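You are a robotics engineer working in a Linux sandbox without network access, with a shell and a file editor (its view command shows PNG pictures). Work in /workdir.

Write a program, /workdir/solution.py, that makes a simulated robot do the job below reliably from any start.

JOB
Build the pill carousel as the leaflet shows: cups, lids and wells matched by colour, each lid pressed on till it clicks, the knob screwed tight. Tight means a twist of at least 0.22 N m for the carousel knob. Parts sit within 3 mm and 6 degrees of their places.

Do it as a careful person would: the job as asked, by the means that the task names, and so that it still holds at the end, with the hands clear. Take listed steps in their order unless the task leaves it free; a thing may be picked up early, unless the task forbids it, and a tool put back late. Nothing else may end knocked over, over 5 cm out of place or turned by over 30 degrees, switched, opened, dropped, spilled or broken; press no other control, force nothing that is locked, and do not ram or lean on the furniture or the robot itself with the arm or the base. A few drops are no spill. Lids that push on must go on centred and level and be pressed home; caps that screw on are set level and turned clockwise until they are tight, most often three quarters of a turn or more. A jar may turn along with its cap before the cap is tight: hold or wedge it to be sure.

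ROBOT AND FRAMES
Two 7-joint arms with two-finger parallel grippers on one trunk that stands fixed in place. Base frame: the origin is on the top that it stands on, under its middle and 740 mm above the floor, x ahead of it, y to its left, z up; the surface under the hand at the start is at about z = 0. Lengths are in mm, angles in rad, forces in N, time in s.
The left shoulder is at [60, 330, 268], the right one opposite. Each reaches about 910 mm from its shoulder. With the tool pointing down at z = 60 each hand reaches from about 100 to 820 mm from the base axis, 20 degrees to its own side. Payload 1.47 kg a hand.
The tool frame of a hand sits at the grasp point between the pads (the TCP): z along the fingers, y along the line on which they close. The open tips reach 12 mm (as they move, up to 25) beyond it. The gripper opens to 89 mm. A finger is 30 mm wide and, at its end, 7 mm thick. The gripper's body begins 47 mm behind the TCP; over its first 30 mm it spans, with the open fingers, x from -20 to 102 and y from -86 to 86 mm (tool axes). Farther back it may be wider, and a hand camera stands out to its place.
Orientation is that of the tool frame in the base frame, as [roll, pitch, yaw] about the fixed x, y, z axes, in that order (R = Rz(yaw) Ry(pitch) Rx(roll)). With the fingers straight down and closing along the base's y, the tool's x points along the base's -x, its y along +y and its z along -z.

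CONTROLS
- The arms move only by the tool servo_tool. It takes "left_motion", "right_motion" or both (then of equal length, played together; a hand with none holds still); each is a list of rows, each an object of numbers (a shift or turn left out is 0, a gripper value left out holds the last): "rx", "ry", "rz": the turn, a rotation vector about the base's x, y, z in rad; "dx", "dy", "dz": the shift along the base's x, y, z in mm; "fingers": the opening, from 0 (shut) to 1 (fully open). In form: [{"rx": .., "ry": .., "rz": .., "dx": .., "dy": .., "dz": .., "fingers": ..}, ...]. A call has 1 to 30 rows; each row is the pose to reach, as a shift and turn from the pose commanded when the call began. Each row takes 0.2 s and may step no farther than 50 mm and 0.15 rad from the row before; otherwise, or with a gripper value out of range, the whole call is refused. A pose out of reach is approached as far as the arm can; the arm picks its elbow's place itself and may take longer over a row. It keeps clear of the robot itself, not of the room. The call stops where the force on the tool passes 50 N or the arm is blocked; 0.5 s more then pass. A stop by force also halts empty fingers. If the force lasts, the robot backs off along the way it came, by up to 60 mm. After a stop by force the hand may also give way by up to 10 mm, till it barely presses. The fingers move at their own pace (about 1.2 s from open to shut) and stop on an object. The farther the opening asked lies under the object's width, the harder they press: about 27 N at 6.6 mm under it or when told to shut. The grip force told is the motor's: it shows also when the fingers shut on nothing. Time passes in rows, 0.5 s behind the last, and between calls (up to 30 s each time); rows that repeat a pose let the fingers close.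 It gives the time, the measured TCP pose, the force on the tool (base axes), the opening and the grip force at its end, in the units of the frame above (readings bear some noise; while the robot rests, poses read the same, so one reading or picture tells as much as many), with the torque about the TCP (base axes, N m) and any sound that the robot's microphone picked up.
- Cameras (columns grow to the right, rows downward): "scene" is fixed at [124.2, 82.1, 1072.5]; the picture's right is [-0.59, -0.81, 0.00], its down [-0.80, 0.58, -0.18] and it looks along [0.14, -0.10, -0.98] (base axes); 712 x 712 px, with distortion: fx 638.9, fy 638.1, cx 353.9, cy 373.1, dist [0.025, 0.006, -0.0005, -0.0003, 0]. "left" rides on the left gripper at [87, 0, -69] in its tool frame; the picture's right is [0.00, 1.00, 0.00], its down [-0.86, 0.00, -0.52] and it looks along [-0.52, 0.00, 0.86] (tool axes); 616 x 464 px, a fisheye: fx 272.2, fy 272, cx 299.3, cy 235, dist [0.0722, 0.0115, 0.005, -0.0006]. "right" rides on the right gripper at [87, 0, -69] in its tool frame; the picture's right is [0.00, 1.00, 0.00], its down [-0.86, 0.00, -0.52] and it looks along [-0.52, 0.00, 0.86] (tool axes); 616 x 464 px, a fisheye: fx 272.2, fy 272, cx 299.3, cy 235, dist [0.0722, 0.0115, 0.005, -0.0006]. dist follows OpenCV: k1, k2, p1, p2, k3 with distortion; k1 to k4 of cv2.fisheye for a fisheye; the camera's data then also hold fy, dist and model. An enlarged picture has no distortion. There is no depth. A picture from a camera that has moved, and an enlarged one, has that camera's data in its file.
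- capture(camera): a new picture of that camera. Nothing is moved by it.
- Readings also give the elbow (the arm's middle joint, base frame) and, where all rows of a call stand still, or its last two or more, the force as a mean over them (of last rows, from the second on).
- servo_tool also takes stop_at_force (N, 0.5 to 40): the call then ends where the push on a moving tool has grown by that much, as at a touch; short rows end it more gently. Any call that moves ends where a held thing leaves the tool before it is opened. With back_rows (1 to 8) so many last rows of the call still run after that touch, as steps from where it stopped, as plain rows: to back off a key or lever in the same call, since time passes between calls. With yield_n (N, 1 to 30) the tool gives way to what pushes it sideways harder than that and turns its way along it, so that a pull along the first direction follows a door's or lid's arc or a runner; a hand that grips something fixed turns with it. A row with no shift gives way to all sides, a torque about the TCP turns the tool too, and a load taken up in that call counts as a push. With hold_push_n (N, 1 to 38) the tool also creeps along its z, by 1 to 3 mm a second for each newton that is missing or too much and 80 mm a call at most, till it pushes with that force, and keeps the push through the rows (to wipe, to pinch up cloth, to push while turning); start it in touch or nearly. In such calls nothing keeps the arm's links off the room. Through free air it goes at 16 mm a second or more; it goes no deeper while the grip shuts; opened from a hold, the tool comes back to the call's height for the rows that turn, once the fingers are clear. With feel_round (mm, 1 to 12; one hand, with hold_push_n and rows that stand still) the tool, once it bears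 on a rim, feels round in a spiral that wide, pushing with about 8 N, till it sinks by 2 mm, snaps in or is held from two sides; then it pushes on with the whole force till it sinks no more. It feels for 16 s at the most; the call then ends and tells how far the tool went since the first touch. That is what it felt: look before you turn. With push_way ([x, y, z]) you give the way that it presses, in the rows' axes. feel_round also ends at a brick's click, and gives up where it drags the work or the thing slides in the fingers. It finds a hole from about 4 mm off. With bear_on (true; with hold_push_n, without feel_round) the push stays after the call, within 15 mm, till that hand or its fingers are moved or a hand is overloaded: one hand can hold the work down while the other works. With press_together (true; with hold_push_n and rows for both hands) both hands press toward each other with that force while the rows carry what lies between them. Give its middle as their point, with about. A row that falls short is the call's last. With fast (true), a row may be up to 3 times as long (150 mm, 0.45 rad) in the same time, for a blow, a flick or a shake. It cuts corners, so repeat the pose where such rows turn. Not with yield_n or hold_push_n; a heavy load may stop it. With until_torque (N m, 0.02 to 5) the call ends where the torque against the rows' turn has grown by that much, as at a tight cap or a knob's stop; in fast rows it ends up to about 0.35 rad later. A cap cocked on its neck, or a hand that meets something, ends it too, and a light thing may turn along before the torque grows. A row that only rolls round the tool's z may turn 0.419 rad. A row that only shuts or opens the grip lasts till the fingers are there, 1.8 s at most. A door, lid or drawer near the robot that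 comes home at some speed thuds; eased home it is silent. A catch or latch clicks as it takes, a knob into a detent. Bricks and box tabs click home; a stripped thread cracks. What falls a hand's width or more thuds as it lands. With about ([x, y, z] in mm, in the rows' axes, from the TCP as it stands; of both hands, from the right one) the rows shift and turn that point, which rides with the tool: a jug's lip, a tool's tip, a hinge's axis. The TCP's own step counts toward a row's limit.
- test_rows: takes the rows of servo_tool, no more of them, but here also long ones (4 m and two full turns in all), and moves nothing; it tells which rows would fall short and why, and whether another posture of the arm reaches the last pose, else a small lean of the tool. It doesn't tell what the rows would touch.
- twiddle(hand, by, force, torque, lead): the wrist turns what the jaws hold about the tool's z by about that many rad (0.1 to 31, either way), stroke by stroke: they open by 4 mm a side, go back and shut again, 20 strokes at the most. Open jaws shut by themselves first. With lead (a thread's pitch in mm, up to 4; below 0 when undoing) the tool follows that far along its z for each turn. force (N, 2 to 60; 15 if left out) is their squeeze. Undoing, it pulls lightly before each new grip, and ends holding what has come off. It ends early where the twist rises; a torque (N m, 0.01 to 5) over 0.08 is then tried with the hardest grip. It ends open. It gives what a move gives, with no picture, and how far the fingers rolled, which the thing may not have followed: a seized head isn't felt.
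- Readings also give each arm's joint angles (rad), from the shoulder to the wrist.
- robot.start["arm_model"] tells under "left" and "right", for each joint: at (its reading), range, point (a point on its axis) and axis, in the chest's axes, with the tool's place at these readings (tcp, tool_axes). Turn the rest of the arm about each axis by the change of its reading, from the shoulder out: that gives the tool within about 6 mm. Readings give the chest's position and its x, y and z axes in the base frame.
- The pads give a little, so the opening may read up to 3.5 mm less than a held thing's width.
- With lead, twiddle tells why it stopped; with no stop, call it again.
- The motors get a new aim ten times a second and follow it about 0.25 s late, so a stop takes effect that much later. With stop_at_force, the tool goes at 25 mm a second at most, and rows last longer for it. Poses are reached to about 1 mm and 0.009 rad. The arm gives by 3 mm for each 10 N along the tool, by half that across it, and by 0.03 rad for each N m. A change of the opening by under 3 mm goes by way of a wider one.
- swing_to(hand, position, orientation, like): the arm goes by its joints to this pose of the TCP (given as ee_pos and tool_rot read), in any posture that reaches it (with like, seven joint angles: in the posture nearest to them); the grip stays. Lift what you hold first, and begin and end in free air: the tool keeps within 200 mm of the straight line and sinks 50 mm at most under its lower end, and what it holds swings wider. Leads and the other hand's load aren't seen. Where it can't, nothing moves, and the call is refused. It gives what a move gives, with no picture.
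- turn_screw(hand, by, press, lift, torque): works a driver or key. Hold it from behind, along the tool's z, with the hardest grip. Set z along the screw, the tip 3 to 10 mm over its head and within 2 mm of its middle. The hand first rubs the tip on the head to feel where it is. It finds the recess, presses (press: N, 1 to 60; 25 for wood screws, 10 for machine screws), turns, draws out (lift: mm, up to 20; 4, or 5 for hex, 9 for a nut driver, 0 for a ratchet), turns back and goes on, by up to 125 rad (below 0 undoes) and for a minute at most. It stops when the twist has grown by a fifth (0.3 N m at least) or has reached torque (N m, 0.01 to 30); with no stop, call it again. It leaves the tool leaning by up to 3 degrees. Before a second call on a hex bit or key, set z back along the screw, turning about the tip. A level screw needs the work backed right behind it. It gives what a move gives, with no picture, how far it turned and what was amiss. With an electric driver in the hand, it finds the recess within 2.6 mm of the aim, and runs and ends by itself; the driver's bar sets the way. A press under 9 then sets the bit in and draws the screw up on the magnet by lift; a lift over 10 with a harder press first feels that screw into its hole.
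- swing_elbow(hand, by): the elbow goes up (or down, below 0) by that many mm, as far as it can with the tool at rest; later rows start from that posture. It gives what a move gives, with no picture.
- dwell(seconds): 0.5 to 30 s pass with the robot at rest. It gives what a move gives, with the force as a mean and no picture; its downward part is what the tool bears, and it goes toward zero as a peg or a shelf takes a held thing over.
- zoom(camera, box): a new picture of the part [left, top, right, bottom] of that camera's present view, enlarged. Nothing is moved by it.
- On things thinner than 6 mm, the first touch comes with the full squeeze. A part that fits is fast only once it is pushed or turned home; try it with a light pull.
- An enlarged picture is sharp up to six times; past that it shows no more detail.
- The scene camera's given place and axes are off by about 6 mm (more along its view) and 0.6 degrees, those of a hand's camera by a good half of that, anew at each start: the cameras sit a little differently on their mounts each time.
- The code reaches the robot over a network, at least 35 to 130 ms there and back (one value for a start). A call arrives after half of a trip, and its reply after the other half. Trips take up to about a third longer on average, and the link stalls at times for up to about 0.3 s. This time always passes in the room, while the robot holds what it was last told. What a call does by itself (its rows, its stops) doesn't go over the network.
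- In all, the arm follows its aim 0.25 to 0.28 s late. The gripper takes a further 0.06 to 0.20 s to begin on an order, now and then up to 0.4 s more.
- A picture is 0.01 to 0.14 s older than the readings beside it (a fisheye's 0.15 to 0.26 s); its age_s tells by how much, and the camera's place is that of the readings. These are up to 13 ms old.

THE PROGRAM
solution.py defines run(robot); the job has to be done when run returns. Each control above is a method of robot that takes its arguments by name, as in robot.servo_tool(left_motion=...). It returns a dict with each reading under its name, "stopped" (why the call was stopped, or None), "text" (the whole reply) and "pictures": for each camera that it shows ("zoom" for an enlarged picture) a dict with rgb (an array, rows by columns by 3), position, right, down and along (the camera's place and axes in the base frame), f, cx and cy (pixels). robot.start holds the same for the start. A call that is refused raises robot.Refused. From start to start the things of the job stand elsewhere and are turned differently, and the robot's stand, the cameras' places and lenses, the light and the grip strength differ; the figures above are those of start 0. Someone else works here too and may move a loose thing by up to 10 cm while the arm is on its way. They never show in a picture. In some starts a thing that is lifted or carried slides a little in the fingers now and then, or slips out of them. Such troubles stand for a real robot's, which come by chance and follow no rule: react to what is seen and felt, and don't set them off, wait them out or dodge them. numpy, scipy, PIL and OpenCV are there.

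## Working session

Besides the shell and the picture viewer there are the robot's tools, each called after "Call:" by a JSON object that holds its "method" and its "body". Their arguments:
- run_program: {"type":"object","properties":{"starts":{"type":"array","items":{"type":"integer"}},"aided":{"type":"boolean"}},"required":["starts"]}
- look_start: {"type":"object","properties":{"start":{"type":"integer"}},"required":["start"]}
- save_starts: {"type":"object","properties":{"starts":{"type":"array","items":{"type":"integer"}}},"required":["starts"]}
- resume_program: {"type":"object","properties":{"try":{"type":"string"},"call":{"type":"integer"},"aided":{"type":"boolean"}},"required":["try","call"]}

Start 0 reads:
time: 0.0
left_ee_pos: [386.2, 65.4, 339.5]
left_tool_rot: [3.142, 0.0, -3.142]
left_wrist_force: [-0.5, -0.3, 0.5]
left_wrist_torque: [-0.03, 0.04, 0.0]
left_finger_gap: 88.9
left_grasp_force: 0.0
left_joint angles: [0.808, -0.202, -0.113, 1.934, -0.023, 1.407, -2.44]
left_elbow: [58.3, 342.8, 563.7]
right_ee_pos: [344.3, -186.5, 361.3]
right_tool_rot: [-3.142, 0.0, -3.141]
right_wrist_force: [0.2, -0.1, -0.6]
right_wrist_torque: [-0.01, -0.02, -0.01]
right_finger_gap: 89.0
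right_grasp_force: 0.1
right_joint angles: [1.096, -0.607, -0.433, 2.142, -0.241, 1.562, -2.405]
right_elbow: [19.3, -454.3, 536.1]
chest position: [-0.0, -0.1, 268.0]
chest axes: [[1.0, -0.0002, 0.0], [0.0002, 1.0, 0.0], [0.0, 0.0, 1.0]]
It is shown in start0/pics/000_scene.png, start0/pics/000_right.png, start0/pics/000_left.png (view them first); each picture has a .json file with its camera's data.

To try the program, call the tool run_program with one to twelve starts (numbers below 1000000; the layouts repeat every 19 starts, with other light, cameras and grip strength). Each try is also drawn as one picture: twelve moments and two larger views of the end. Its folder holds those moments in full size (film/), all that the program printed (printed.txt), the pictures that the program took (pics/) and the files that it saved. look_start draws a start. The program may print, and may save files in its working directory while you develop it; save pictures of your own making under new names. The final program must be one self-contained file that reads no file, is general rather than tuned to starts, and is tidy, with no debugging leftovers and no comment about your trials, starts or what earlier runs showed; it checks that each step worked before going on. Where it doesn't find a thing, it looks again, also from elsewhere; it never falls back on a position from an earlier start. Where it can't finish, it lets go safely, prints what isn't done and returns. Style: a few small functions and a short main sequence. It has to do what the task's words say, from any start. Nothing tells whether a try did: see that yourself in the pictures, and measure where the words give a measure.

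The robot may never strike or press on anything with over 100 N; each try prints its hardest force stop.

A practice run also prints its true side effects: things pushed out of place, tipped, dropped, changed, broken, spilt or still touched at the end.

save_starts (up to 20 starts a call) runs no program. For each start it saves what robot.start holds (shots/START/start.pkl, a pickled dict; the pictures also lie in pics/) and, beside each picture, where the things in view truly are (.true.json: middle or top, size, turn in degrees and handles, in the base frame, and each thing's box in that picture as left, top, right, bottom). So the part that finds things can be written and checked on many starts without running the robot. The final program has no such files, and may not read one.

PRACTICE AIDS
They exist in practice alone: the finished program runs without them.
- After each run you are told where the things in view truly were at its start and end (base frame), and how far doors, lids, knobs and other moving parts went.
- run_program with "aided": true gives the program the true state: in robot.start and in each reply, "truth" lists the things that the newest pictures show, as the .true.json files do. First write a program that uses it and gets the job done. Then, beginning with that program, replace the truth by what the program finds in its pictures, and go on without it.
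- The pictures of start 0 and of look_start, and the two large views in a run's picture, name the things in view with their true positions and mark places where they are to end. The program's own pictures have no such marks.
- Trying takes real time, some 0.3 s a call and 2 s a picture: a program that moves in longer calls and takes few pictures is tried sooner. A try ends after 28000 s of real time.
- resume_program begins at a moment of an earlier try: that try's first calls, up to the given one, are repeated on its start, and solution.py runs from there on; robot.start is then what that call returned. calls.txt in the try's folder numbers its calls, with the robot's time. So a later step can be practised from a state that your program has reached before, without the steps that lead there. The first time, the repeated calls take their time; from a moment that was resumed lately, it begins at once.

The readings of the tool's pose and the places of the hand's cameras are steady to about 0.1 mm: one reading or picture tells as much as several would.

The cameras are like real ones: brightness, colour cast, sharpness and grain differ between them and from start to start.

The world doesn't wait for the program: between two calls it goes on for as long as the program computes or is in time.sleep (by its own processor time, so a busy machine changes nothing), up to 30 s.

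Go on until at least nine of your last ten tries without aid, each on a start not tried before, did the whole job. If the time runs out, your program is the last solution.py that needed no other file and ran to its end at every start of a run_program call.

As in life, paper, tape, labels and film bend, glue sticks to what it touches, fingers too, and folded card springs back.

```bash
cd /workdir; ls -laR . | head -50; cat start0/pics/*.json; nproc; free -g; python3 -c "import cv2, scipy, numpy; print(cv2.__version__, scipy.__version__, numpy.__version__)"
```

```text
.:
total 16
drwxr-xr-x  4 agent agent 4096 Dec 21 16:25 .
drwxr-xr-x 22 root  root  4096 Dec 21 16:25 ..
drwxr-xr-x  2 agent agent 4096 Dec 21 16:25 pics
drwxr-xr-x  3 agent agent 4096 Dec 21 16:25 start0

./pics:
total 8
drwxr-xr-x 2 agent agent 4096 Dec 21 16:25 .
drwxr-xr-x 4 agent agent 4096 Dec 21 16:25 ..

./start0:
total 12
drwxr-xr-x 3 agent agent 4096 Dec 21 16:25 .
drwxr-xr-x 4 agent agent 4096 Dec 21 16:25 ..
drwxr-xr-x 2 agent agent 4096 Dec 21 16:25 pics

./start0/pics:
total 1376
drwxr-xr-x 2 agent agent   4096 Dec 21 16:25 .
drwxr-xr-x 3 agent agent   4096 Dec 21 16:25 ..
-rw-r--r-- 1 agent agent    267 Jan  1  1970 000_left.json
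-rw-r--r-- 1 agent agent 369318 Jan  1  1970 000_left.png
-rw-r--r-- 1 agent agent    266 Jan  1  1970 000_right.json
-rw-r--r-- 1 agent agent 370367 Jan  1  1970 000_right.png
-rw-r--r-- 1 agent agent    272 Jan  1  1970 000_scene.json
-rw-r--r-- 1 agent agent 643058 Jan  1  1970 000_scene.png
{"position": [298.6, 64.8, 409.3], "right": [0.0002, 1.0, -0.0006], "down": [0.8556, 0.0001, 0.5176], "along": [0.5176, -0.0006, -0.8556], "f": 272.2, "cx": 299.3, "cy": 235.0, "fy": 272.0, "dist": [0.0722, 0.0115, 0.005, -0.0006], "model": "fisheye", "age_s": 0.224}{"position": [258.5, -186.7, 431.1], "right": [0.0005, 1.0, -0.0007], "down": [0.8557, 0.0, 0.5175], "along": [0.5175, -0.0008, -0.8557], "f": 272.2, "cx": 299.3, "cy": 235.0, "fy": 272.0, "dist": [0.0722, 0.0115, 0.005, -0.0006], "model": "fisheye", "age_s": 0.198}{"position": [124.2, 82.1, 1072.5], "right": [-0.5875, -0.8092, 0.0], "down": [-0.7962, 0.5781, -0.1787], "along": [0.1446, -0.105, -0.9839], "f": 638.9, "cx": 353.9, "cy": 373.1, "fy": 638.1, "dist": [0.025, 0.006, -0.0005, -0.0003, 0], "model": "radial", "age_s": 0.054}2
               total        used        free      shared  buff/cache   available
Mem:               3           0           3           0           0           3
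Swap:              0           0           0
4.12.0 1.16.1 2.3.5
```

View /workdir/start0/pics/000_scene.png

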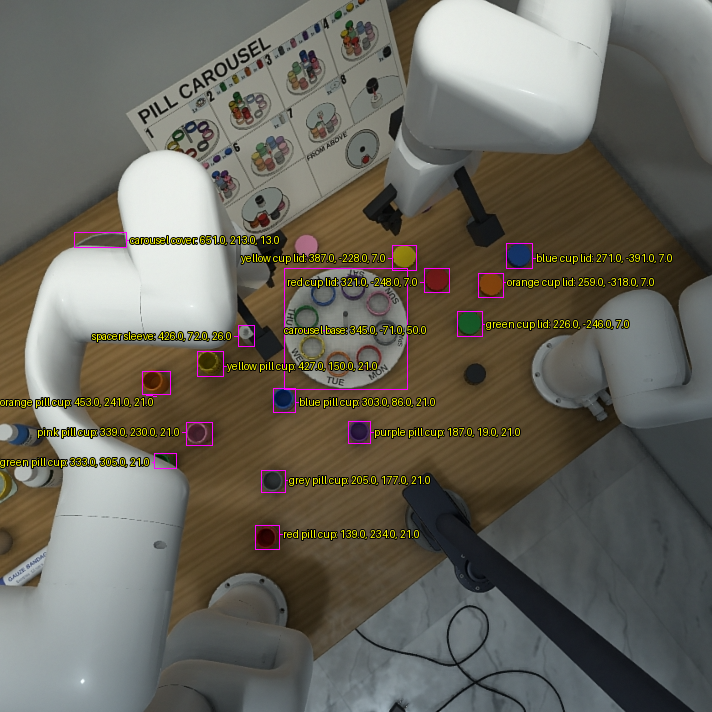

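View /workdir/start0/pics/000_right.png

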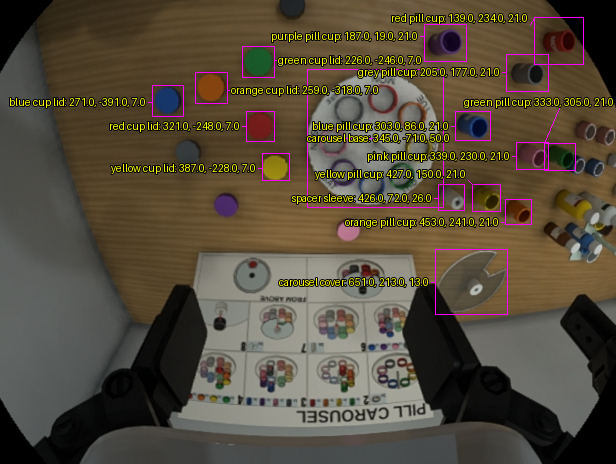

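View /workdir/start0/pics/000_left.png

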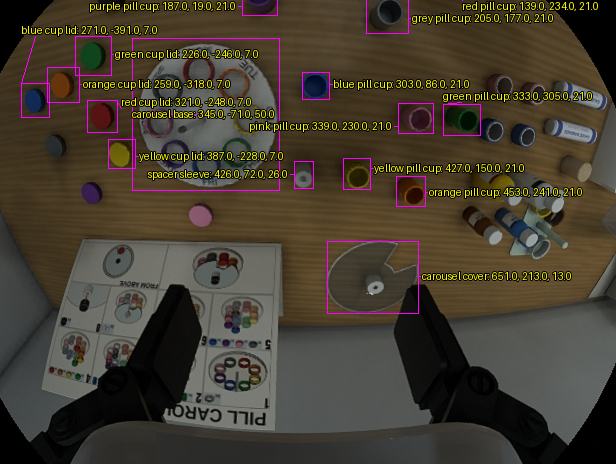

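Call:
{"method": "save_starts", "body": {"starts": [0,1,2,3,4,5,6,7,8,9,10,11,12,13,14,15,16,17,18]}}

```text
shots/0: start.pkl, pics/000_scene.true.json, pics/000_right.true.json, pics/000_left.true.json
shots/1: start.pkl, pics/000_scene.true.json, pics/000_right.true.json, pics/000_left.true.json
shots/2: start.pkl, pics/000_scene.true.json, pics/000_right.true.json, pics/000_left.true.json
shots/3: start.pkl, pics/000_scene.true.json, pics/000_right.true.json, pics/000_left.true.json
shots/4: start.pkl, pics/000_scene.true.json, pics/000_right.true.json, pics/000_left.true.json
shots/5: start.pkl, pics/000_scene.true.json, pics/000_right.true.json, pics/000_left.true.json
shots/6: start.pkl, pics/000_scene.true.json, pics/000_right.true.json, pics/000_left.true.json
shots/7: start.pkl, pics/000_scene.true.json, pics/000_right.true.json, pics/000_left.true.json
shots/8: start.pkl, pics/000_scene.true.json, pics/000_right.true.json, pics/000_left.true.json
shots/9: start.pkl, pics/000_scene.true.json, pics/000_right.true.json, pics/000_left.true.json
shots/10: start.pkl, pics/000_scene.true.json, pics/000_right.true.json, pics/000_left.true.json
shots/11: start.pkl, pics/000_scene.true.json, pics/000_right.true.json, pics/000_left.true.json
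shots/12: start.pkl, pics/000_scene.true.json, pics/000_right.true.json, pics/000_left.true.json
shots/13: start.pkl, pics/000_scene.true.json, pics/000_right.true.json, pics/000_left.true.json
shots/14: start.pkl, pics/000_scene.true.json, pics/000_right.true.json, pics/000_left.true.json
shots/15: start.pkl, pics/000_scene.true.json, pics/000_right.true.json, pics/000_left.true.json
shots/16: start.pkl, pics/000_scene.true.json, pics/000_right.true.json, pics/000_left.true.json
shots/17: start.pkl, pics/000_scene.true.json, pics/000_right.true.json, pics/000_left.true.json
shots/18: start.pkl, pics/000_scene.true.json, pics/000_right.true.json, pics/000_left.true.json
```

```bash
cd /workdir; ls -R shots | head -40; cat shots/0/pics/*scene.true.json; echo; cat shots/0/pics/*right.true.json
```

```text
shots:
0
1
10
11
12
13
14
15
16
17
18
2
3
4
5
6
7
8
9

shots/0:
pics
start.pkl

shots/0/pics:
000_left.json
000_left.png
000_left.true.json
000_right.json
000_right.png
000_right.true.json
000_scene.json
000_scene.png
000_scene.true.json

shots/1:
pics
start.pkl

{"time_s": 0.0, "things": [{"name": "carousel base", "centre": [345.0, -71.0, 50.0], "size": [212.0, 212.0, 100.0], "yaw": -92.0, "tilt": 0, "foot_top_z": [0.0, 100.0], "box": [284, 268, 407, 389]}, {"name": "red pill cup", "centre": [139.0, 234.0, 21.0], "size": [34.0, 34.0, 42.0], "yaw": 34.0, "tilt": 0, "foot_top_z": [0.0, 42.0], "box": [255, 525, 279, 549]}, {"name": "orange pill cup", "centre": [453.0, 241.0, 21.0], "size": [34.0, 34.0, 42.0], "yaw": 56.0, "tilt": 0, "foot_top_z": [0.0, 42.0], "box": [142, 371, 170, 394]}, {"name": "yellow pill cup", "centre": [427.0, 150.0, 21.0], "size": [34.0, 34.0, 42.0], "yaw": -79.0, "tilt": 0, "foot_top_z": [0.0, 42.0], "box": [197, 351, 223, 376]}, {"name": "green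 pill cup", "centre": [333.0, 305.0, 21.0], "size": [34.0, 34.0, 42.0], "yaw": 80.0, "tilt": 0, "foot_top_z": [0.0, 42.0], "box": [154, 453, 176, 468]}, {"name": "blue pill cup", "centre": [303.0, 86.0, 21.0], "size": [34.0, 34.0, 42.0], "yaw": -69.0, "tilt": 0, "foot_top_z": [0.0, 42.0], "box": [273, 388, 295, 412]}, {"name": "purple pill cup", "centre": [187.0, 19.0, 21.0], "size": [34.0, 34.0, 42.0], "yaw": -49.0, "tilt": 0, "foot_top_z": [0.0, 42.0], "box": [348, 421, 370, 443]}, {"name": "pink pill cup", "centre": [339.0, 230.0, 21.0], "size": [34.0, 34.0, 42.0], "yaw": -120.0, "tilt": 0, "foot_top_z": [0.0, 42.0], "box": [186, 422, 212, 445]}, {"name": "grey pill cup", "centre": [205.0, 177.0, 21.0], "size": [34.0, 34.0, 42.0], "yaw": -68.0, "tilt": 0, "foot_top_z": [0.0, 42.0], "box": [261, 470, 285, 492]}, {"name": "spacer sleeve", "centre": [426.0, 72.0, 26.0], "size": [24.0, 24.0, 52.0], "yaw": -103.0, "tilt": 0, "foot_top_z": [0.0, 52.0], "box": [238, 325, 254, 346]}, {"name": "carousel cover", "centre": [651.0, 213.0, 13.0], "size": [184.0, 184.0, 25.0], "yaw": 114.0, "tilt": 0, "foot_top_z": [0.0, 25.0], "box": [74, 232, 126, 247]}, {"name": "red cup lid", "centre": [321.0, -248.0, 7.0], "size": [41.0, 41.0, 13.0], "yaw": -90.0, "tilt": 0, "foot_top_z": [0.0, 13.0], "box": [424, 268, 449, 292]}, {"name": "orange cup lid", "centre": [259.0, -318.0, 7.0], "size": [41.0, 41.0, 13.0], "yaw": 105.0, "tilt": 0, "foot_top_z": [0.0, 13.0], "box": [478, 273, 503, 297]}, {"name": "yellow cup lid", "centre": [387.0, -228.0, 7.0], "size": [41.0, 41.0, 13.0], "yaw": -67.0, "tilt": 0, "foot_top_z": [0.0, 13.0], "box": [392, 245, 416, 270]}, {"name": "green cup lid", "centre": [226.0, -246.0, 7.0], "size": [41.0, 41.0, 13.0], "yaw": -155.0, "tilt": 0, "foot_top_z": [0.0, 13.0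], "box": [457, 311, 482, 336]}, {"name": "blue cup lid", "centre": [271.0, -391.0, 7.0], "size": [41.0, 41.0, 13.0], "yaw": 24.0, "tilt": 0, "foot_top_z": [0.0, 13.0], "box": [506, 243, 532, 268]}]}
{"time_s": 0.0, "things": [{"name": "carousel base", "centre": [345.0, -71.0, 50.0], "size": [212.0, 212.0, 100.0], "yaw": -92.0, "tilt": 0, "foot_top_z": [0.0, 100.0], "box": [307, 69, 443, 207]}, {"name": "red pill cup", "centre": [139.0, 234.0, 21.0], "size": [34.0, 34.0, 42.0], "yaw": 34.0, "tilt": 0, "foot_top_z": [0.0, 42.0], "box": [534, 17, 583, 64]}, {"name": "orange pill cup", "centre": [453.0, 241.0, 21.0], "size": [34.0, 34.0, 42.0], "yaw": 56.0, "tilt": 0, "foot_top_z": [0.0, 42.0], "box": [505, 199, 531, 224]}, {"name": "yellow pill cup", "centre": [427.0, 150.0, 21.0], "size": [34.0, 34.0, 42.0], "yaw": -79.0, "tilt": 0, "foot_top_z": [0.0, 42.0], "box": [472, 184, 500, 211]}, {"name": "green pill cup", "centre": [333.0, 305.0, 21.0], "size": [34.0, 34.0, 42.0], "yaw": 80.0, "tilt": 0, "foot_top_z": [0.0, 42.0], "box": [544, 143, 575, 170]}, {"name": "blue pill cup", "centre": [303.0, 86.0, 21.0], "size": [34.0, 34.0, 42.0], "yaw": -69.0, "tilt": 0, "foot_top_z": [0.0, 42.0], "box": [455, 111, 490, 140]}, {"name": "purple pill cup", "centre": [187.0, 19.0, 21.0], "size": [34.0, 34.0, 42.0], "yaw": -49.0, "tilt": 0, "foot_top_z": [0.0, 42.0], "box": [424, 24, 466, 61]}, {"name": "pink pill cup", "centre": [339.0, 230.0, 21.0], "size": [34.0, 34.0, 42.0], "yaw": -120.0, "tilt": 0, "foot_top_z": [0.0, 42.0], "box": [516, 142, 548, 169]}, {"name": "grey pill cup", "centre": [205.0, 177.0, 21.0], "size": [34.0, 34.0, 42.0], "yaw": -68.0, "tilt": 0, "foot_top_z": [0.0, 42.0], "box": [506, 54, 548, 91]}, {"name": "spacer sleeve", "centre": [426.0, 72.0, 26.0], "size":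 [24.0, 24.0, 52.0], "yaw": -103.0, "tilt": 0, "foot_top_z": [0.0, 52.0], "box": [438, 184, 464, 210]}, {"name": "carousel cover", "centre": [651.0, 213.0, 13.0], "size": [184.0, 184.0, 25.0], "yaw": 114.0, "tilt": 0, "foot_top_z": [0.0, 25.0], "box": [435, 249, 507, 314]}, {"name": "red cup lid", "centre": [321.0, -248.0, 7.0], "size": [41.0, 41.0, 13.0], "yaw": -90.0, "tilt": 0, "foot_top_z": [0.0, 13.0], "box": [246, 111, 274, 141]}, {"name": "orange cup lid", "centre": [259.0, -318.0, 7.0], "size": [41.0, 41.0, 13.0], "yaw": 105.0, "tilt": 0, "foot_top_z": [0.0, 13.0], "box": [195, 72, 227, 103]}, {"name": "yellow cup lid", "centre": [387.0, -228.0, 7.0], "size": [41.0, 41.0, 13.0], "yaw": -67.0, "tilt": 0, "foot_top_z": [0.0, 13.0], "box": [262, 153, 289, 180]}, {"name": "green cup lid", "centre": [226.0, -246.0, 7.0], "size": [41.0, 41.0, 13.0], "yaw": -155.0, "tilt": 0, "foot_top_z": [0.0, 13.0], "box": [242, 46, 274, 77]}, {"name": "blue cup lid", "centre": [271.0, -391.0, 7.0], "size": [41.0, 41.0, 13.0], "yaw": 24.0, "tilt": 0, "foot_top_z": [0.0, 13.0], "box": [152, 85, 183, 116]}]}
```

```bash
cd /workdir; cat > mont.py <<'EOF'
import sys
from PIL import Image
def mont(files, out, cols, size=None):
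    ims=[Image.open(f).convert('RGB') for f in files]
    if size: ims=[im.resize((size, int(size*im.height/im.width)), Image.LANCZOS) for im in ims]
    w=max(i.width for i in ims); h=max(i.height for i in ims)
    rows=(len(ims)+cols-1)//cols
    M=Image.new('RGB',(w*cols,h*rows))
    for k,im in enumerate(ims): M.paste(im,((k%cols)*w,(k//cols)*h))
    M.save(out)
if __name__=='__main__':
    mont(sys.argv[4:], sys.argv[1], int(sys.argv[2]), int(sys.argv[3]) or None)
EOF
mkdir -p v
python3 mont.py v/m1.png 3 600 shots/{1,2,3,4,5,6}/pics/000_scene.png
python3 mont.py v/m2.png 3 600 shots/{7,8,9,10,11,12}/pics/000_scene.png
python3 mont.py v/m3.png 3 600 shots/{13,14,15,16,17,18}/pics/000_scene.png
python3 - <<'EOF'
import pickle, json
s=pickle.load(open('shots/0/start.pkl','rb'))
for k,v in s.items():
    if k=='pictures':
        for c,p in v.items(): print(c,{a:(b if a!='rgb' else b.shape) for a,b in p.items()})
    else: print(k, v)
EOF
```

```text
stopped None
text time: 0.0
left_ee_pos: [386.2, 65.4, 339.5]
left_tool_rot: [3.142, 0.0, -3.142]
left_wrist_force: [-0.5, -0.3, 0.5]
left_wrist_torque: [-0.03, 0.04, 0.0]
left_finger_gap: 88.9
left_grasp_force: 0.0
left_joint angles: [0.808, -0.202, -0.113, 1.934, -0.023, 1.407, -2.44]
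left_elbow: [58.3, 342.8, 563.7]
right_ee_pos: [344.3, -186.5, 361.3]
right_tool_rot: [-3.142, 0.0, -3.141]
right_wrist_force: [0.2, -0.1, -0.6]
right_wrist_torque: [-0.01, -0.02, -0.01]
right_finger_gap: 89.0
right_grasp_force: 0.1
right_joint angles: [1.096, -0.607, -0.433, 2.142, -0.241, 1.562, -2.405]
right_elbow: [19.3, -454.3, 536.1]
chest position: [-0.0, -0.1, 268.0]
chest axes: [[1.0, -0.0002, 0.0], [0.0002, 1.0, 0.0], [0.0, 0.0, 1.0]]
time 0.0
left_ee_pos [386.2, 65.4, 339.5]
left_tool_rot [3.142, 0.0, -3.142]
left_wrist_force [-0.5, -0.3, 0.5]
left_wrist_torque [-0.03, 0.04, 0.0]
left_finger_gap 88.9
left_grasp_force 0.0
left_joint angles [0.808, -0.202, -0.113, 1.934, -0.023, 1.407, -2.44]
left_elbow [58.3, 342.8, 563.7]
right_ee_pos [344.3, -186.5, 361.3]
right_tool_rot [-3.142, 0.0, -3.141]
right_wrist_force [0.2, -0.1, -0.6]
right_wrist_torque [-0.01, -0.02, -0.01]
right_finger_gap 89.0
right_grasp_force 0.1
right_joint angles [1.096, -0.607, -0.433, 2.142, -0.241, 1.562, -2.405]
right_elbow [19.3, -454.3, 536.1]
chest position [-0.0, -0.1, 268.0]
chest axes [[1.0, -0.0002, 0.0], [0.0002, 1.0, 0.0], [0.0, 0.0, 1.0]]
scene {'position': array([ 124.2,   82.1, 1072.5]), 'right': array([-0.5875, -0.8092,  0.    ]), 'down': array([-0.7962,  0.5781, -0.1787]), 'along': array([ 0.1446, -0.105 , -0.9839]), 'f': 638.9, 'cx': 353.9, 'cy': 373.1, 'fy': 638.1, 'dist': array([ 0.025 ,  0.006 , -0.0005, -0.0003,  0.    ]), 'model': 'radial', 'age_s': 0.054, 'rgb': (712, 712, 3)}
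right {'position': array([ 258.5, -186.7,  431.1]), 'right': array([ 5.e-04,  1.e+00, -7.e-04]), 'down': array([0.8557, 0.    , 0.5175]), 'along': array([ 5.175e-01, -8.000e-04, -8.557e-01]), 'f': 272.2, 'cx': 299.3, 'cy': 235.0, 'fy': 272.0, 'dist': array([ 0.0722,  0.0115,  0.005 , -0.0006]), 'model': 'fisheye', 'age_s': 0.198, 'rgb': (464, 616, 3)}
left {'position': array([298.6,  64.8, 409.3]), 'right': array([ 2.e-04,  1.e+00, -6.e-04]), 'down': array([8.556e-01, 1.000e-04, 5.176e-01]), 'along': array([ 5.176e-01, -6.000e-04, -8.556e-01]), 'f': 272.2, 'cx': 299.3, 'cy': 235.0, 'fy': 272.0, 'dist': array([ 0.0722,  0.0115,  0.005 , -0.0006]), 'model': 'fisheye', 'age_s': 0.224, 'rgb': (464, 616, 3)}
arm_model {'left': {'at': [0.80861, -0.20159, -0.11327, 1.93452, -0.02304, 1.40726, -2.44014], 'range': [[-3.05433, 3.05433], [-2.02458, 2.05949], [-3.05433, 3.05433], [-0.05236, 3.15905], [-3.05433, 3.05433], [-1.65806, 3.10669], [-3.05433, 3.05433]], 'point': [[60.0, 330.0, 0.0], [60.0, 330.0, 0.0], [19.5, 372.4, 287.1], [59.1, 339.6, 297.5], [328.0, 114.7, 318.3], [328.0, 114.7, 318.3], [386.1, 65.7, 221.3]], 'axis': [[0.0, 0.0, -1.0], [0.7234, 0.6904, 0.0], [0.1383, -0.1448, -0.9797], [0.6423, 0.7661, -0.0226], [-0.7538, 0.6367, 0.1627], [0.6453, 0.7639, 0.0], [0.0, 0.0, 1.0]], 'slides': [False, False, False, False, False, False, False], 'tcp': [386.1, 65.7, 71.5], 'tool_axes': [[-1.0, 0.0, 0.0], [0.0, 1.0, 0.0], [0.0, 0.0, -1.0]]}, 'right': {'at': [1.09607, -0.60685, -0.43302, 2.14222, -0.24173, 1.5619, -2.40594], 'range': [[-3.05433, 3.05433], [-2.02458, 2.05949], [-3.05433, 3.05433], [-0.05236, 3.15905], [-3.05433, 3.05433], [-1.65806, 3.10669], [-3.05433, 3.05433]], 'point': [[60.0, -330.0, 0.0], [60.0, -330.0, 0.0], [-16.4, -478.6, 240.7], [21.1, -453.9, 267.9],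 [288.0, -237.4, 340.1], [288.0, -237.4, 340.1], [344.4, -186.4, 243.1]], 'axis': [[0.0, 0.0, 1.0], [-0.8895, 0.457, 0.0], [-0.2606, -0.5072, 0.8214], [-0.6498, 0.7214, 0.2393], [0.7415, 0.6709, -0.0089], [-0.6709, 0.7416, 0.0], [0.0, 0.0, -1.0]], 'slides': [False, False, False, False, False, False, False], 'tcp': [344.4, -186.4, 93.3], 'tool_axes': [[-1.0, 0.0003, 0.0], [0.0003, 1.0, 0.0], [0.0, 0.0, -1.0]]}}
```

View /workdir/v/m1.png

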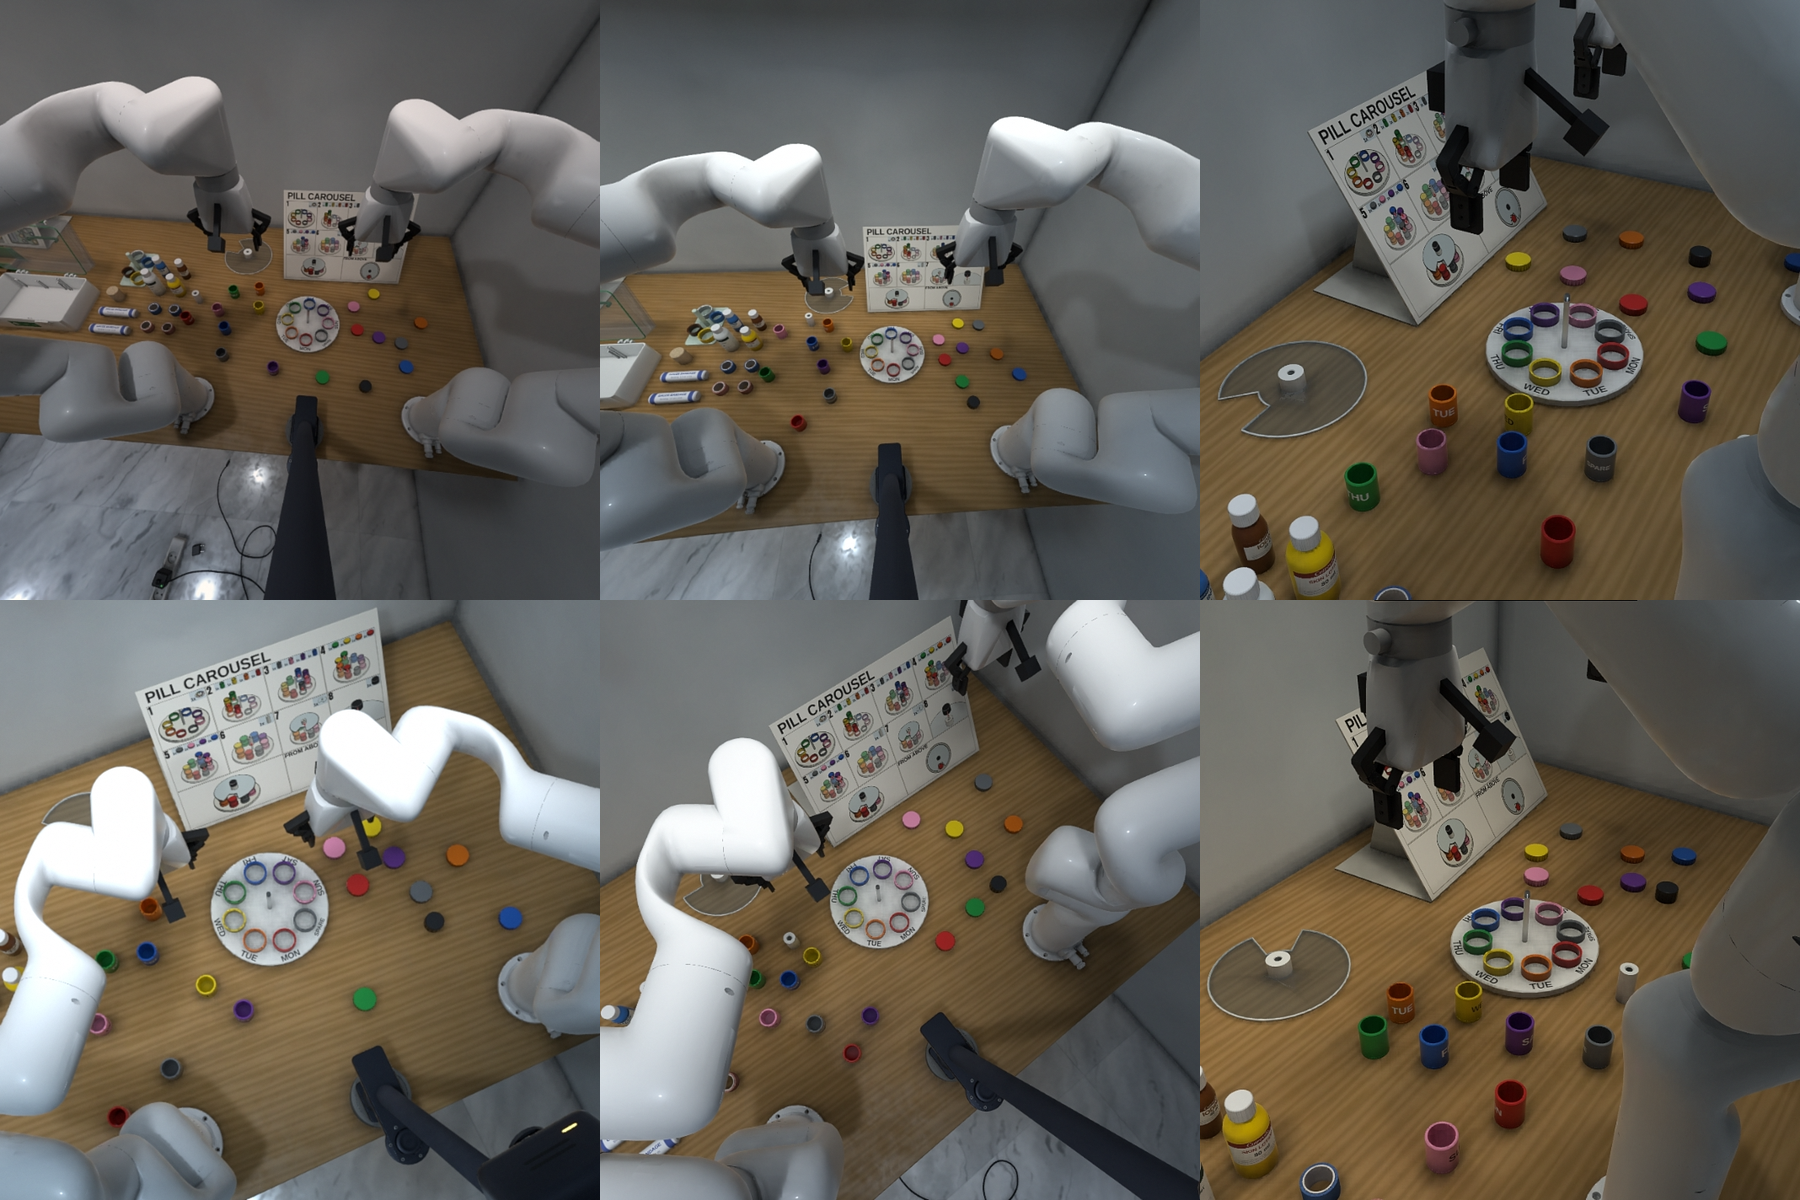

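View /workdir/v/m2.png

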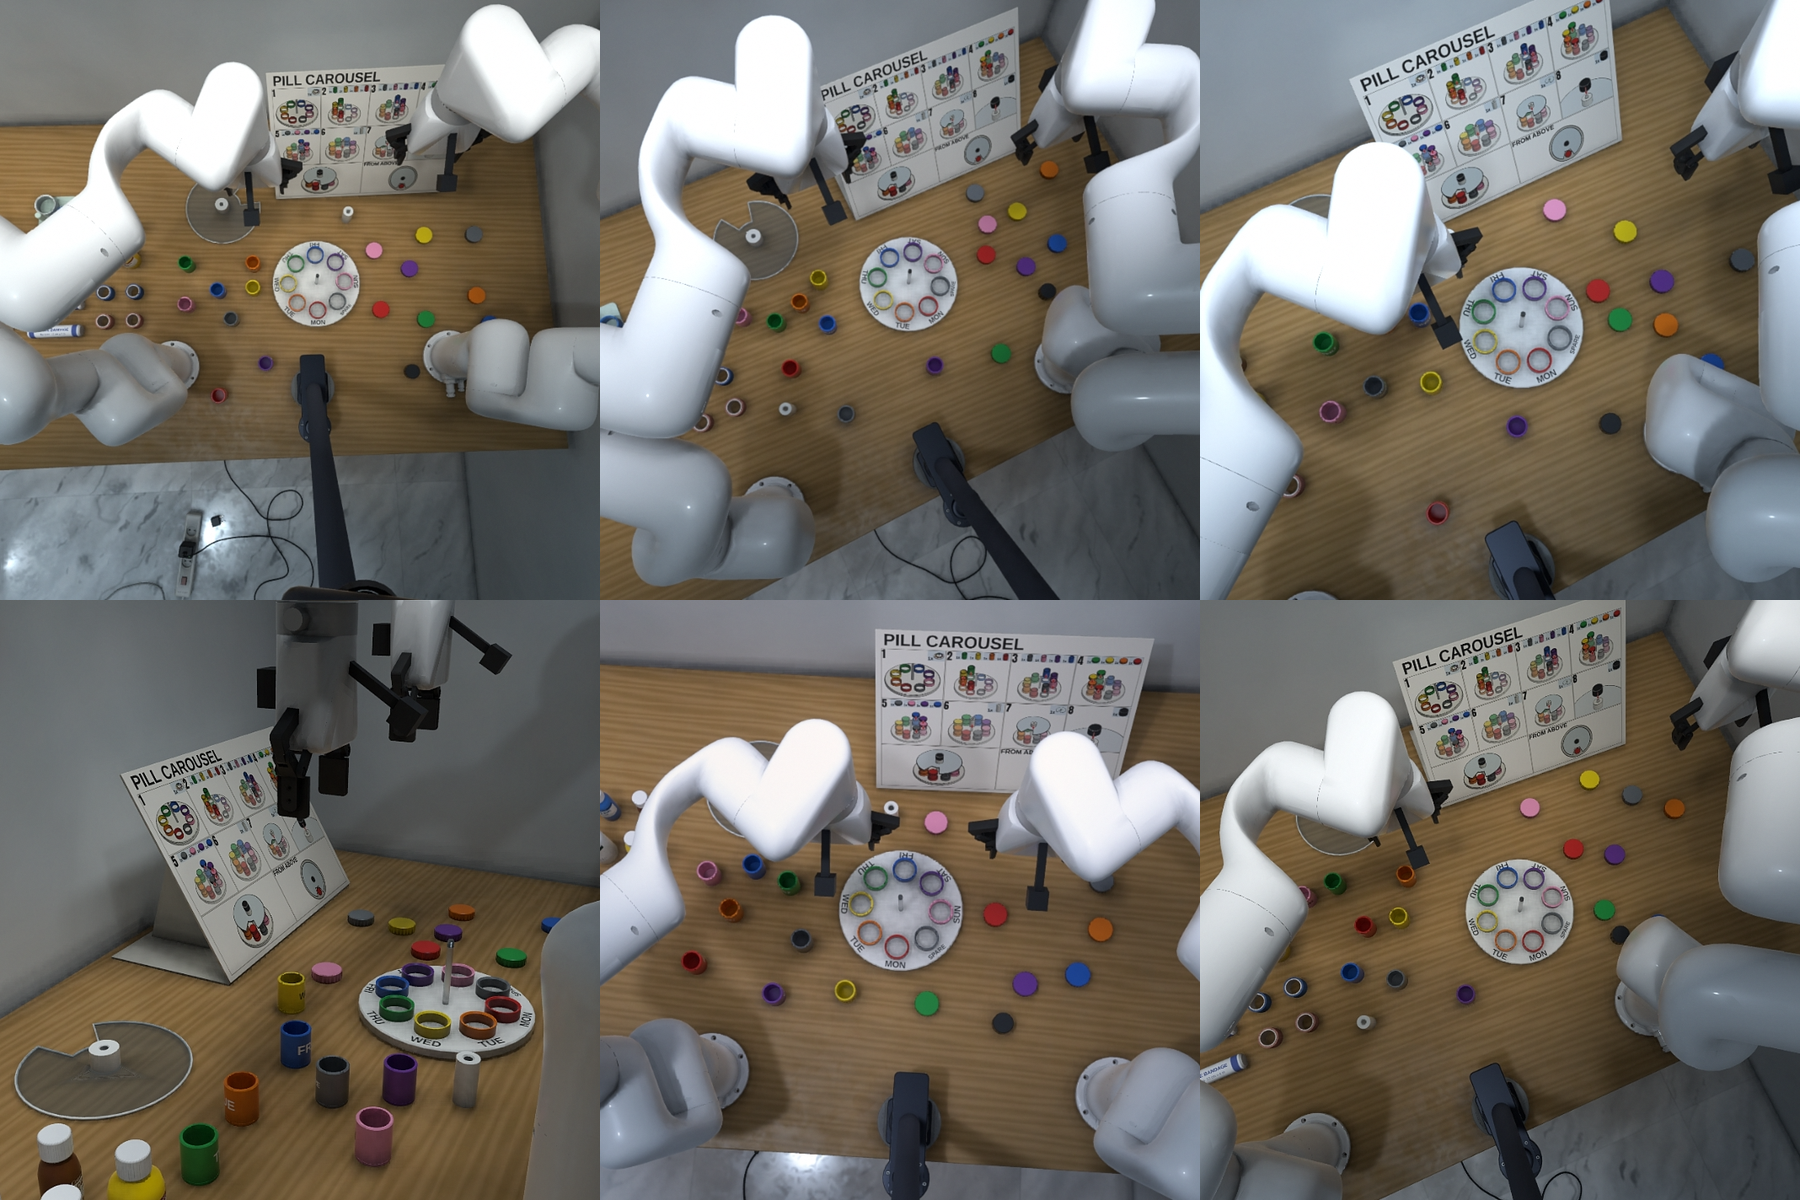

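```bash
cd /workdir; python3 - <<'EOF'
import pickle, json, glob
import numpy as np
for s in range(19):
    T={}
    for f in glob.glob(f'shots/{s}/pics/*.true.json'):
        for t in json.load(open(f))['things']: T[t['name']]=t
    st=pickle.load(open(f'shots/{s}/start.pkl','rb'))
    print(s, st['left_ee_pos'], st['right_ee_pos'], st['left_tool_rot'], st['right_tool_rot'], 'cam', st['pictures']['scene']['position'], st['pictures']['left']['f'],st['pictures']['left']['rgb'].shape, st['pictures']['left']['model'], st['arm_model']['left']['point'][0], st['chest position'])
    print('    ', '; '.join(f"{n.replace(' pill','').replace(' cup lid',' L').replace('carousel ','')} {t['centre'][0]:.0f},{t['centre'][1]:.0f}"+(f" y{t['yaw']:.0f} z{t['foot_top_z']}" if 'carousel' in n else '') for n,t in sorted(T.items())))
EOF
```

```text
0 [386.2, 65.4, 339.5] [344.3, -186.5, 361.3] [3.142, 0.0, -3.142] [-3.142, 0.0, -3.141] cam [ 124.2   82.1 1072.5] 272.2 (464, 616, 3) fisheye [60.0, 330.0, 0.0] [-0.0, -0.1, 268.0]
     blue L 271,-391; blue cup 303,86; base 345,-71 y-92 z[0.0, 100.0]; cover 651,213 y114 z[0.0, 25.0]; green L 226,-246; green cup 333,305; grey cup 205,177; orange L 259,-318; orange cup 453,241; pink cup 339,230; purple cup 187,19; red L 321,-248; red cup 139,234; spacer sleeve 426,72; yellow L 387,-228; yellow cup 427,150
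1 [344.4, 186.4, 356.4] [370.8, -125.8, 329.3] [3.142, 0.0, 3.141] [3.141, 0.0, -3.141] cam [-89.9   5.6 787.3] 272.2 (464, 616, 3) fisheye [60.0, 330.0, 0.0] [0.0, 0.2, 268.1]
     blue L 210,-296; blue cup 287,282; base 336,14 y-91 z[0.0, 100.0]; cover 622,268 y35 z[0.0, 25.0]; green L 155,-43; green cup 433,282; grey cup 196,269; orange L 368,-362; orange cup 453,194; pink cup 354,321; purple cup 165,107; red L 325,-151; red cup 314,416; spacer sleeve 397,402; yellow L 473,-212; yellow cup 374,183
2 [371.5, 123.7, 338.5] [340.8, -192.9, 380.8] [-3.141, 0.0, 3.142] [3.142, 0.0, -3.141] cam [-81.7  -4.3 796.4] 272.2 (464, 616, 3) fisheye [60.0, 330.0, 0.0] [-0.0, 0.0, 268.0]
     blue L 274,-415; blue cup 411,240; base 370,-20 y-90 z[0.0, 100.0]; cover 645,210 y-99 z[0.0, 25.0]; green L 258,-231; green cup 308,363; grey cup 230,167; orange L 349,-365; orange cup 483,196; pink cup 464,354; purple cup 324,195; red L 336,-190; red cup 158,244; spacer sleeve 506,260; yellow L 477,-261; yellow cup 400,128
3 [376.0, 109.7, 313.2] [398.9, -234.9, 323.9] [3.142, 0.0, 3.141] [-3.141, 0.0, -3.141] cam [ 68.2 679.  644.6] 272.2 (464, 616, 3) fisheye [60.0, 330.0, 0.0] [-0.1, -0.0, 268.0]
     blue L 118,-439; blue cup 331,152; base 360,-63 y-88 z[0.0, 100.0]; cover 643,156 y44 z[0.0, 25.0]; green L 187,-171; green cup 453,267; grey cup 240,112; orange L 377,-388; orange cup 441,118; pink cup 413,189; purple cup 173,-28; red L 312,-210; red cup 238,236; spacer sleeve 99,45; yellow L 516,-240; yellow cup 352,91
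4 [422.1, 189.2, 289.6] [382.6, -83.7, 289.2] [3.14, 0.004, -3.142] [-3.141, 0.0, -3.142] cam [ -15.2  168.4 1440.2] 272.2 (464, 616, 3) fisheye [60.0, 330.0, 0.0] [0.0, 0.1, 267.9]
     blue L 189,-351; blue cup 387,265; base 381,36 y-91 z[0.0, 100.0]; cover 641,288 y46 z[0.0, 25.0]; green L 162,-49; green cup 403,336; grey cup 185,302; orange L 334,-319; orange cup 462,232; pink cup 305,387; purple cup 226,152; red L 356,-127; red cup 147,409; spacer sleeve 470,421; yellow L 450,-197; yellow cup 291,194
5 [389.7, 40.0, 296.6] [474.5, -423.5, 323.1] [3.141, 0.0, 3.141] [-3.141, 0.0, 3.141] cam [  33.7   98.7 1046.8] 272.2 (464, 616, 3) fisheye [60.0, 330.0, 0.0] [-0.0, -0.0, 267.9]
     blue L 156,-401; blue cup 312,164; base 340,-83 y-89 z[0.0, 100.0]; cover 603,153 y42 z[0.0, 25.0]; green L 202,-236; green cup 358,219; grey cup 209,174; orange L 299,-433; orange cup 426,190; pink cup 274,238; purple cup 154,80; red L 184,-138; red cup 119,150; spacer sleeve 377,115; yellow L 371,-320; yellow cup 322,101
6 [417.4, 200.1, 300.5] [362.8, -147.7, 364.5] [-3.141, 0.0, 3.141] [3.142, 0.0, 3.142] cam [ -4.6 719.1 638.9] 272.2 (464, 616, 3) fisheye [60.0, 330.0, 0.0] [-0.1, -0.1, 268.1]
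     blue L 273,-331; blue cup 357,270; base 376,31 y-91 z[0.0, 100.0]; cover 623,262 y-63 z[0.0, 25.0]; green L 154,-67; green cup 426,297; grey cup 196,163; orange L 349,-287; orange cup 436,234; pink cup 268,375; purple cup 285,196; red L 353,-134; red cup 239,291; spacer sleeve 212,46; yellow L 489,-197; yellow cup 366,185
7 [379.8, 95.1, 292.1] [410.6, -213.2, 324.6] [3.141, 0.0, -3.141] [3.142, 0.0, 3.142] cam [  34.7   21.5 1057.5] 272.2 (464, 616, 3) fisheye [60.0, 330.0, 0.0] [-0.0, -0.1, 268.1]
     blue L 134,-431; blue cup 238,216; base 250,-20 y-90 z[0.0, 100.0]; cover 455,205 y-84 z[0.0, 25.0]; green L 152,-280; green cup 307,292; grey cup 168,185; orange L 205,-405; orange cup 301,130; pink cup 206,293; purple cup 60,107; red L 180,-173; red cup -9,216; spacer sleeve 414,-102; yellow L 361,-290; yellow cup 241,132
8 [462.8, 4.8, 374.3] [394.7, -375.8, 319.3] [-3.141, 0.0, 3.142] [-3.141, 0.0, -3.142] cam [  77.8   57.6 1075.6] 272.2 (464, 616, 3) fisheye [60.0, 330.0, 0.0] [0.0, -0.1, 268.0]
     blue L 299,-449; blue cup 347,82; base 359,-112 y-79 z[0.0, 100.0]; cover 598,147 y-12 z[0.0, 25.0]; green L 137,-219; green cup 399,177; grey cup 163,124; orange L 462,-522; orange cup 415,115; pink cup 442,238; purple cup 173,-79; red L 344,-295; red cup 296,187; spacer sleeve 223,225; yellow L 404,-406; yellow cup 445,59
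9 [388.5, -49.8, 317.4] [369.4, -458.6, 335.3] [-3.142, 0.0, 3.141] [3.141, 0.0, 3.141] cam [ 131.2  -36.8 1054.9] 272.2 (464, 616, 3) fisheye [60.0, 330.0, 0.0] [0.0, -0.0, 268.1]
     blue L 136,-431; blue cup 434,-32; base 341,-178 y-92 z[0.0, 100.0]; cover 643,73 y21 z[0.0, 25.0]; green L 275,-335; green cup 461,129; grey cup 356,85; orange L 231,-400; orange cup 452,26; pink cup 350,164; purple cup 193,-92; red L 337,-327; red cup 131,78; spacer sleeve 531,-135; yellow L 411,-423; yellow cup 320,0
10 [379.5, 97.1, 292.8] [357.1, -160.7, 324.6] [3.141, 0.0, 3.141] [3.142, 0.0, -3.142] cam [ 68.9 794.5 474.4] 272.2 (464, 616, 3) fisheye [60.0, 330.0, 0.0] [0.0, 0.1, 268.0]
     blue L 175,-362; blue cup 380,137; base 259,-37 y-88 z[0.0, 100.0]; cover 560,236 y-43 z[0.0, 25.0]; green L 214,-219; green cup 380,335; grey cup 317,184; orange L 318,-353; orange cup 385,248; pink cup 249,247; purple cup 256,151; red L 329,-190; red cup 88,197; spacer sleeve 194,129; yellow L 386,-258; yellow cup 434,33
11 [372.7, 120.0, 320.4] [366.0, -139.1, 333.9] [3.141, 0.0, 3.142] [-3.142, 0.0, 3.142] cam [  12.8   -4.9 1388.2] 272.2 (464, 616, 3) fisheye [60.0, 330.0, 0.0] [0.2, 0.0, 268.1]
     blue L 256,-268; blue cup 410,290; base 351,34 y-92 z[0.0, 100.0]; cover 560,301 y-100 z[0.0, 25.0]; green L 192,-19; green cup 384,228; grey cup 285,197; orange L 336,-306; orange cup 330,321; pink cup 393,366; purple cup 191,235; red L 352,-127; red cup 237,373; spacer sleeve 519,60; yellow L 519,-173; yellow cup 202,117
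12 [461.6, -33.3, 254.9] [395.3, -504.4, 326.3] [-3.141, 0.0, -3.141] [-3.141, 0.0, 3.142] cam [  91.8  -34.1 1043.7] 272.2 (464, 616, 3) fisheye [60.0, 330.0, 0.0] [0.0, -0.1, 268.0]
     blue L 184,-415; blue cup 326,161; base 317,-178 y-92 z[0.0, 100.0]; cover 653,74 y-103 z[0.0, 25.0]; green L 253,-331; green cup 506,133; grey cup 282,89; orange L 390,-557; orange cup 465,0; pink cup 503,196; purple cup 205,-19; red L 392,-330; red cup 401,108; spacer sleeve 229,167; yellow L 517,-425; yellow cup 391,42
13 [384.8, 72.8, 350.5] [426.8, -244.7, 283.2] [-3.142, 0.0, -3.141] [-3.142, 0.0, 3.14] cam [126.3 771.7 407.9] 272.2 (464, 616, 3) fisheye [60.0, 330.0, 0.0] [0.0, -0.1, 268.0]
     blue L 360,-396; blue cup 396,162; base 342,-78 y-93 z[0.0, 100.0]; cover 625,129 y-92 z[0.0, 25.0]; green L 201,-229; green cup 537,265; grey cup 272,213; orange L 388,-479; orange cup 428,237; pink cup 369,273; purple cup 215,93; red L 382,-231; red cup 271,280; spacer sleeve 456,146; yellow L 469,-269; yellow cup 301,113
14 [367.1, 135.8, 339.5] [370.9, -126.0, 307.6] [3.141, 0.0, 3.141] [-3.141, 0.0, 3.141] cam [ 36.  841.5 428.1] 272.2 (464, 616, 3) fisheye [60.0, 330.0, 0.0] [0.0, -0.1, 268.0]
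     blue L 221,-271; blue cup 343,199; base 274,21 y-95 z[0.0, 100.0]; cover 627,235 y-77 z[0.0, 25.0]; green L 254,-148; green cup 474,314; grey cup 247,181; orange L 314,-323; orange cup 461,232; pink cup 332,286; purple cup 180,187; red L 381,-133; red cup 263,407; spacer sleeve 395,361; yellow L 459,-220; yellow cup 433,167
15 [363.6, 145.6, 322.7] [359.2, -156.2, 352.7] [-3.142, 0.0, 3.142] [-3.141, 0.0, -3.141] cam [ 65.5 862.  461.1] 272.2 (464, 616, 3) fisheye [60.0, 330.0, 0.0] [-0.1, 0.2, 267.8]
     blue L 271,-371; blue cup 347,196; base 338,27 y-90 z[0.0, 100.0]; cover 612,299 y-169 z[0.0, 25.0]; green L 149,-95; green cup 353,320; grey cup 157,208; orange L 225,-226; orange cup 403,239; pink cup 366,398; purple cup 145,95; red L 366,-144; red cup 185,303; spacer sleeve 478,82; yellow L 468,-219; yellow cup 279,171
16 [478.0, 130.4, 289.1] [393.6, -243.5, 300.8] [3.142, 0.0, 3.141] [3.141, 0.002, -3.142] cam [  11.9  -56.2 1080. ] 272.2 (464, 616, 3) fisheye [60.0, 330.0, 0.0] [-0.1, -0.2, 268.0]
     blue L 174,-434; blue cup 321,232; base 293,-30 y-90 z[0.0, 100.0]; cover 595,262 y-9 z[0.0, 25.0]; green L 123,-198; green cup 442,270; grey cup 166,251; orange L 295,-317; orange cup 331,137; pink cup 262,305; purple cup 179,136; red L 220,-199; red cup 166,315; spacer sleeve 459,104; yellow L 362,-300; yellow cup 273,124
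17 [387.6, -56.8, 324.3] [68.1, -730.3, 311.8] [3.142, 0.0, 3.141] [3.141, 0.0, 3.141] cam [  62.  -269.9 1133.6] 272.2 (464, 616, 3) fisheye [60.0, 330.0, 0.0] [0.1, 0.2, 268.1]
     blue L 139,-561; blue cup 315,-24; base 333,-258 y-88 z[0.0, 100.0]; cover 616,16 y145 z[0.0, 25.0]; green L 292,-435; green cup 370,106; grey cup 208,-27; orange L 356,-585; orange cup 437,-8; pink cup 407,-72; purple cup 145,-189; red L 360,-423; red cup 137,45; spacer sleeve 419,-404; yellow L 463,-529; yellow cup 319,-97
18 [455.4, 83.1, 384.5] [360.7, -290.2, 329.7] [-3.142, 0.0, -3.141] [-3.14, 0.0, -3.141] cam [-90.6 -16.4 788.3] 272.2 (464, 616, 3) fisheye [60.0, 330.0, 0.0] [-0.1, 0.3, 268.1]
     blue L 144,-432; blue cup 364,130; base 327,-72 y-88 z[0.0, 100.0]; cover 635,169 y39 z[0.0, 25.0]; green L 237,-260; green cup 459,271; grey cup 218,201; orange L 313,-401; orange cup 462,167; pink cup 385,212; purple cup 231,84; red L 332,-235; red cup 288,206; spacer sleeve 309,278; yellow L 407,-311; yellow cup 442,84
```

```bash
cd /workdir; cat > solution.py <<'EOF'
import numpy as np, time
from scipy.spatial.transform import Rotation as Rot
def run(robot):
    s=robot.start
    print(s.get('truth'))
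    print(dir(robot))
    # move both hands aside
    t=time.time()
    r=robot.servo_tool(right_motion=[{'dx':-8*i,'dy':-30*i,'dz':0} for i in range(1,9)], left_motion=[{'dx':0,'dy':10*i,'dz':0} for i in range(1,9)])
    print(time.time()-t, r.keys(), r['pictures'].keys()); print(r['text'])
    t=time.time()
    r=robot.capture(camera='scene')
    print(time.time()-t, r.keys(), r['pictures'].keys()); print(r['text'])
    x0,x1,y0,y1=322,662,30,235
    t=time.time()
    r=robot.zoom(camera='scene',box=[x0,y0,x1,y1])
    print(time.time()-t,r['text'], {k:(v if k!='rgb' else v.shape) for k,v in r['pictures']['zoom'].items()})
    for j,(a,b) in enumerate([(45,150),(125,235)]):
        for i in range(3):
            robot.zoom(camera='scene',box=[x0+i*108,a,x0+i*108+120,b])
EOF
```

```text
(no output)
```

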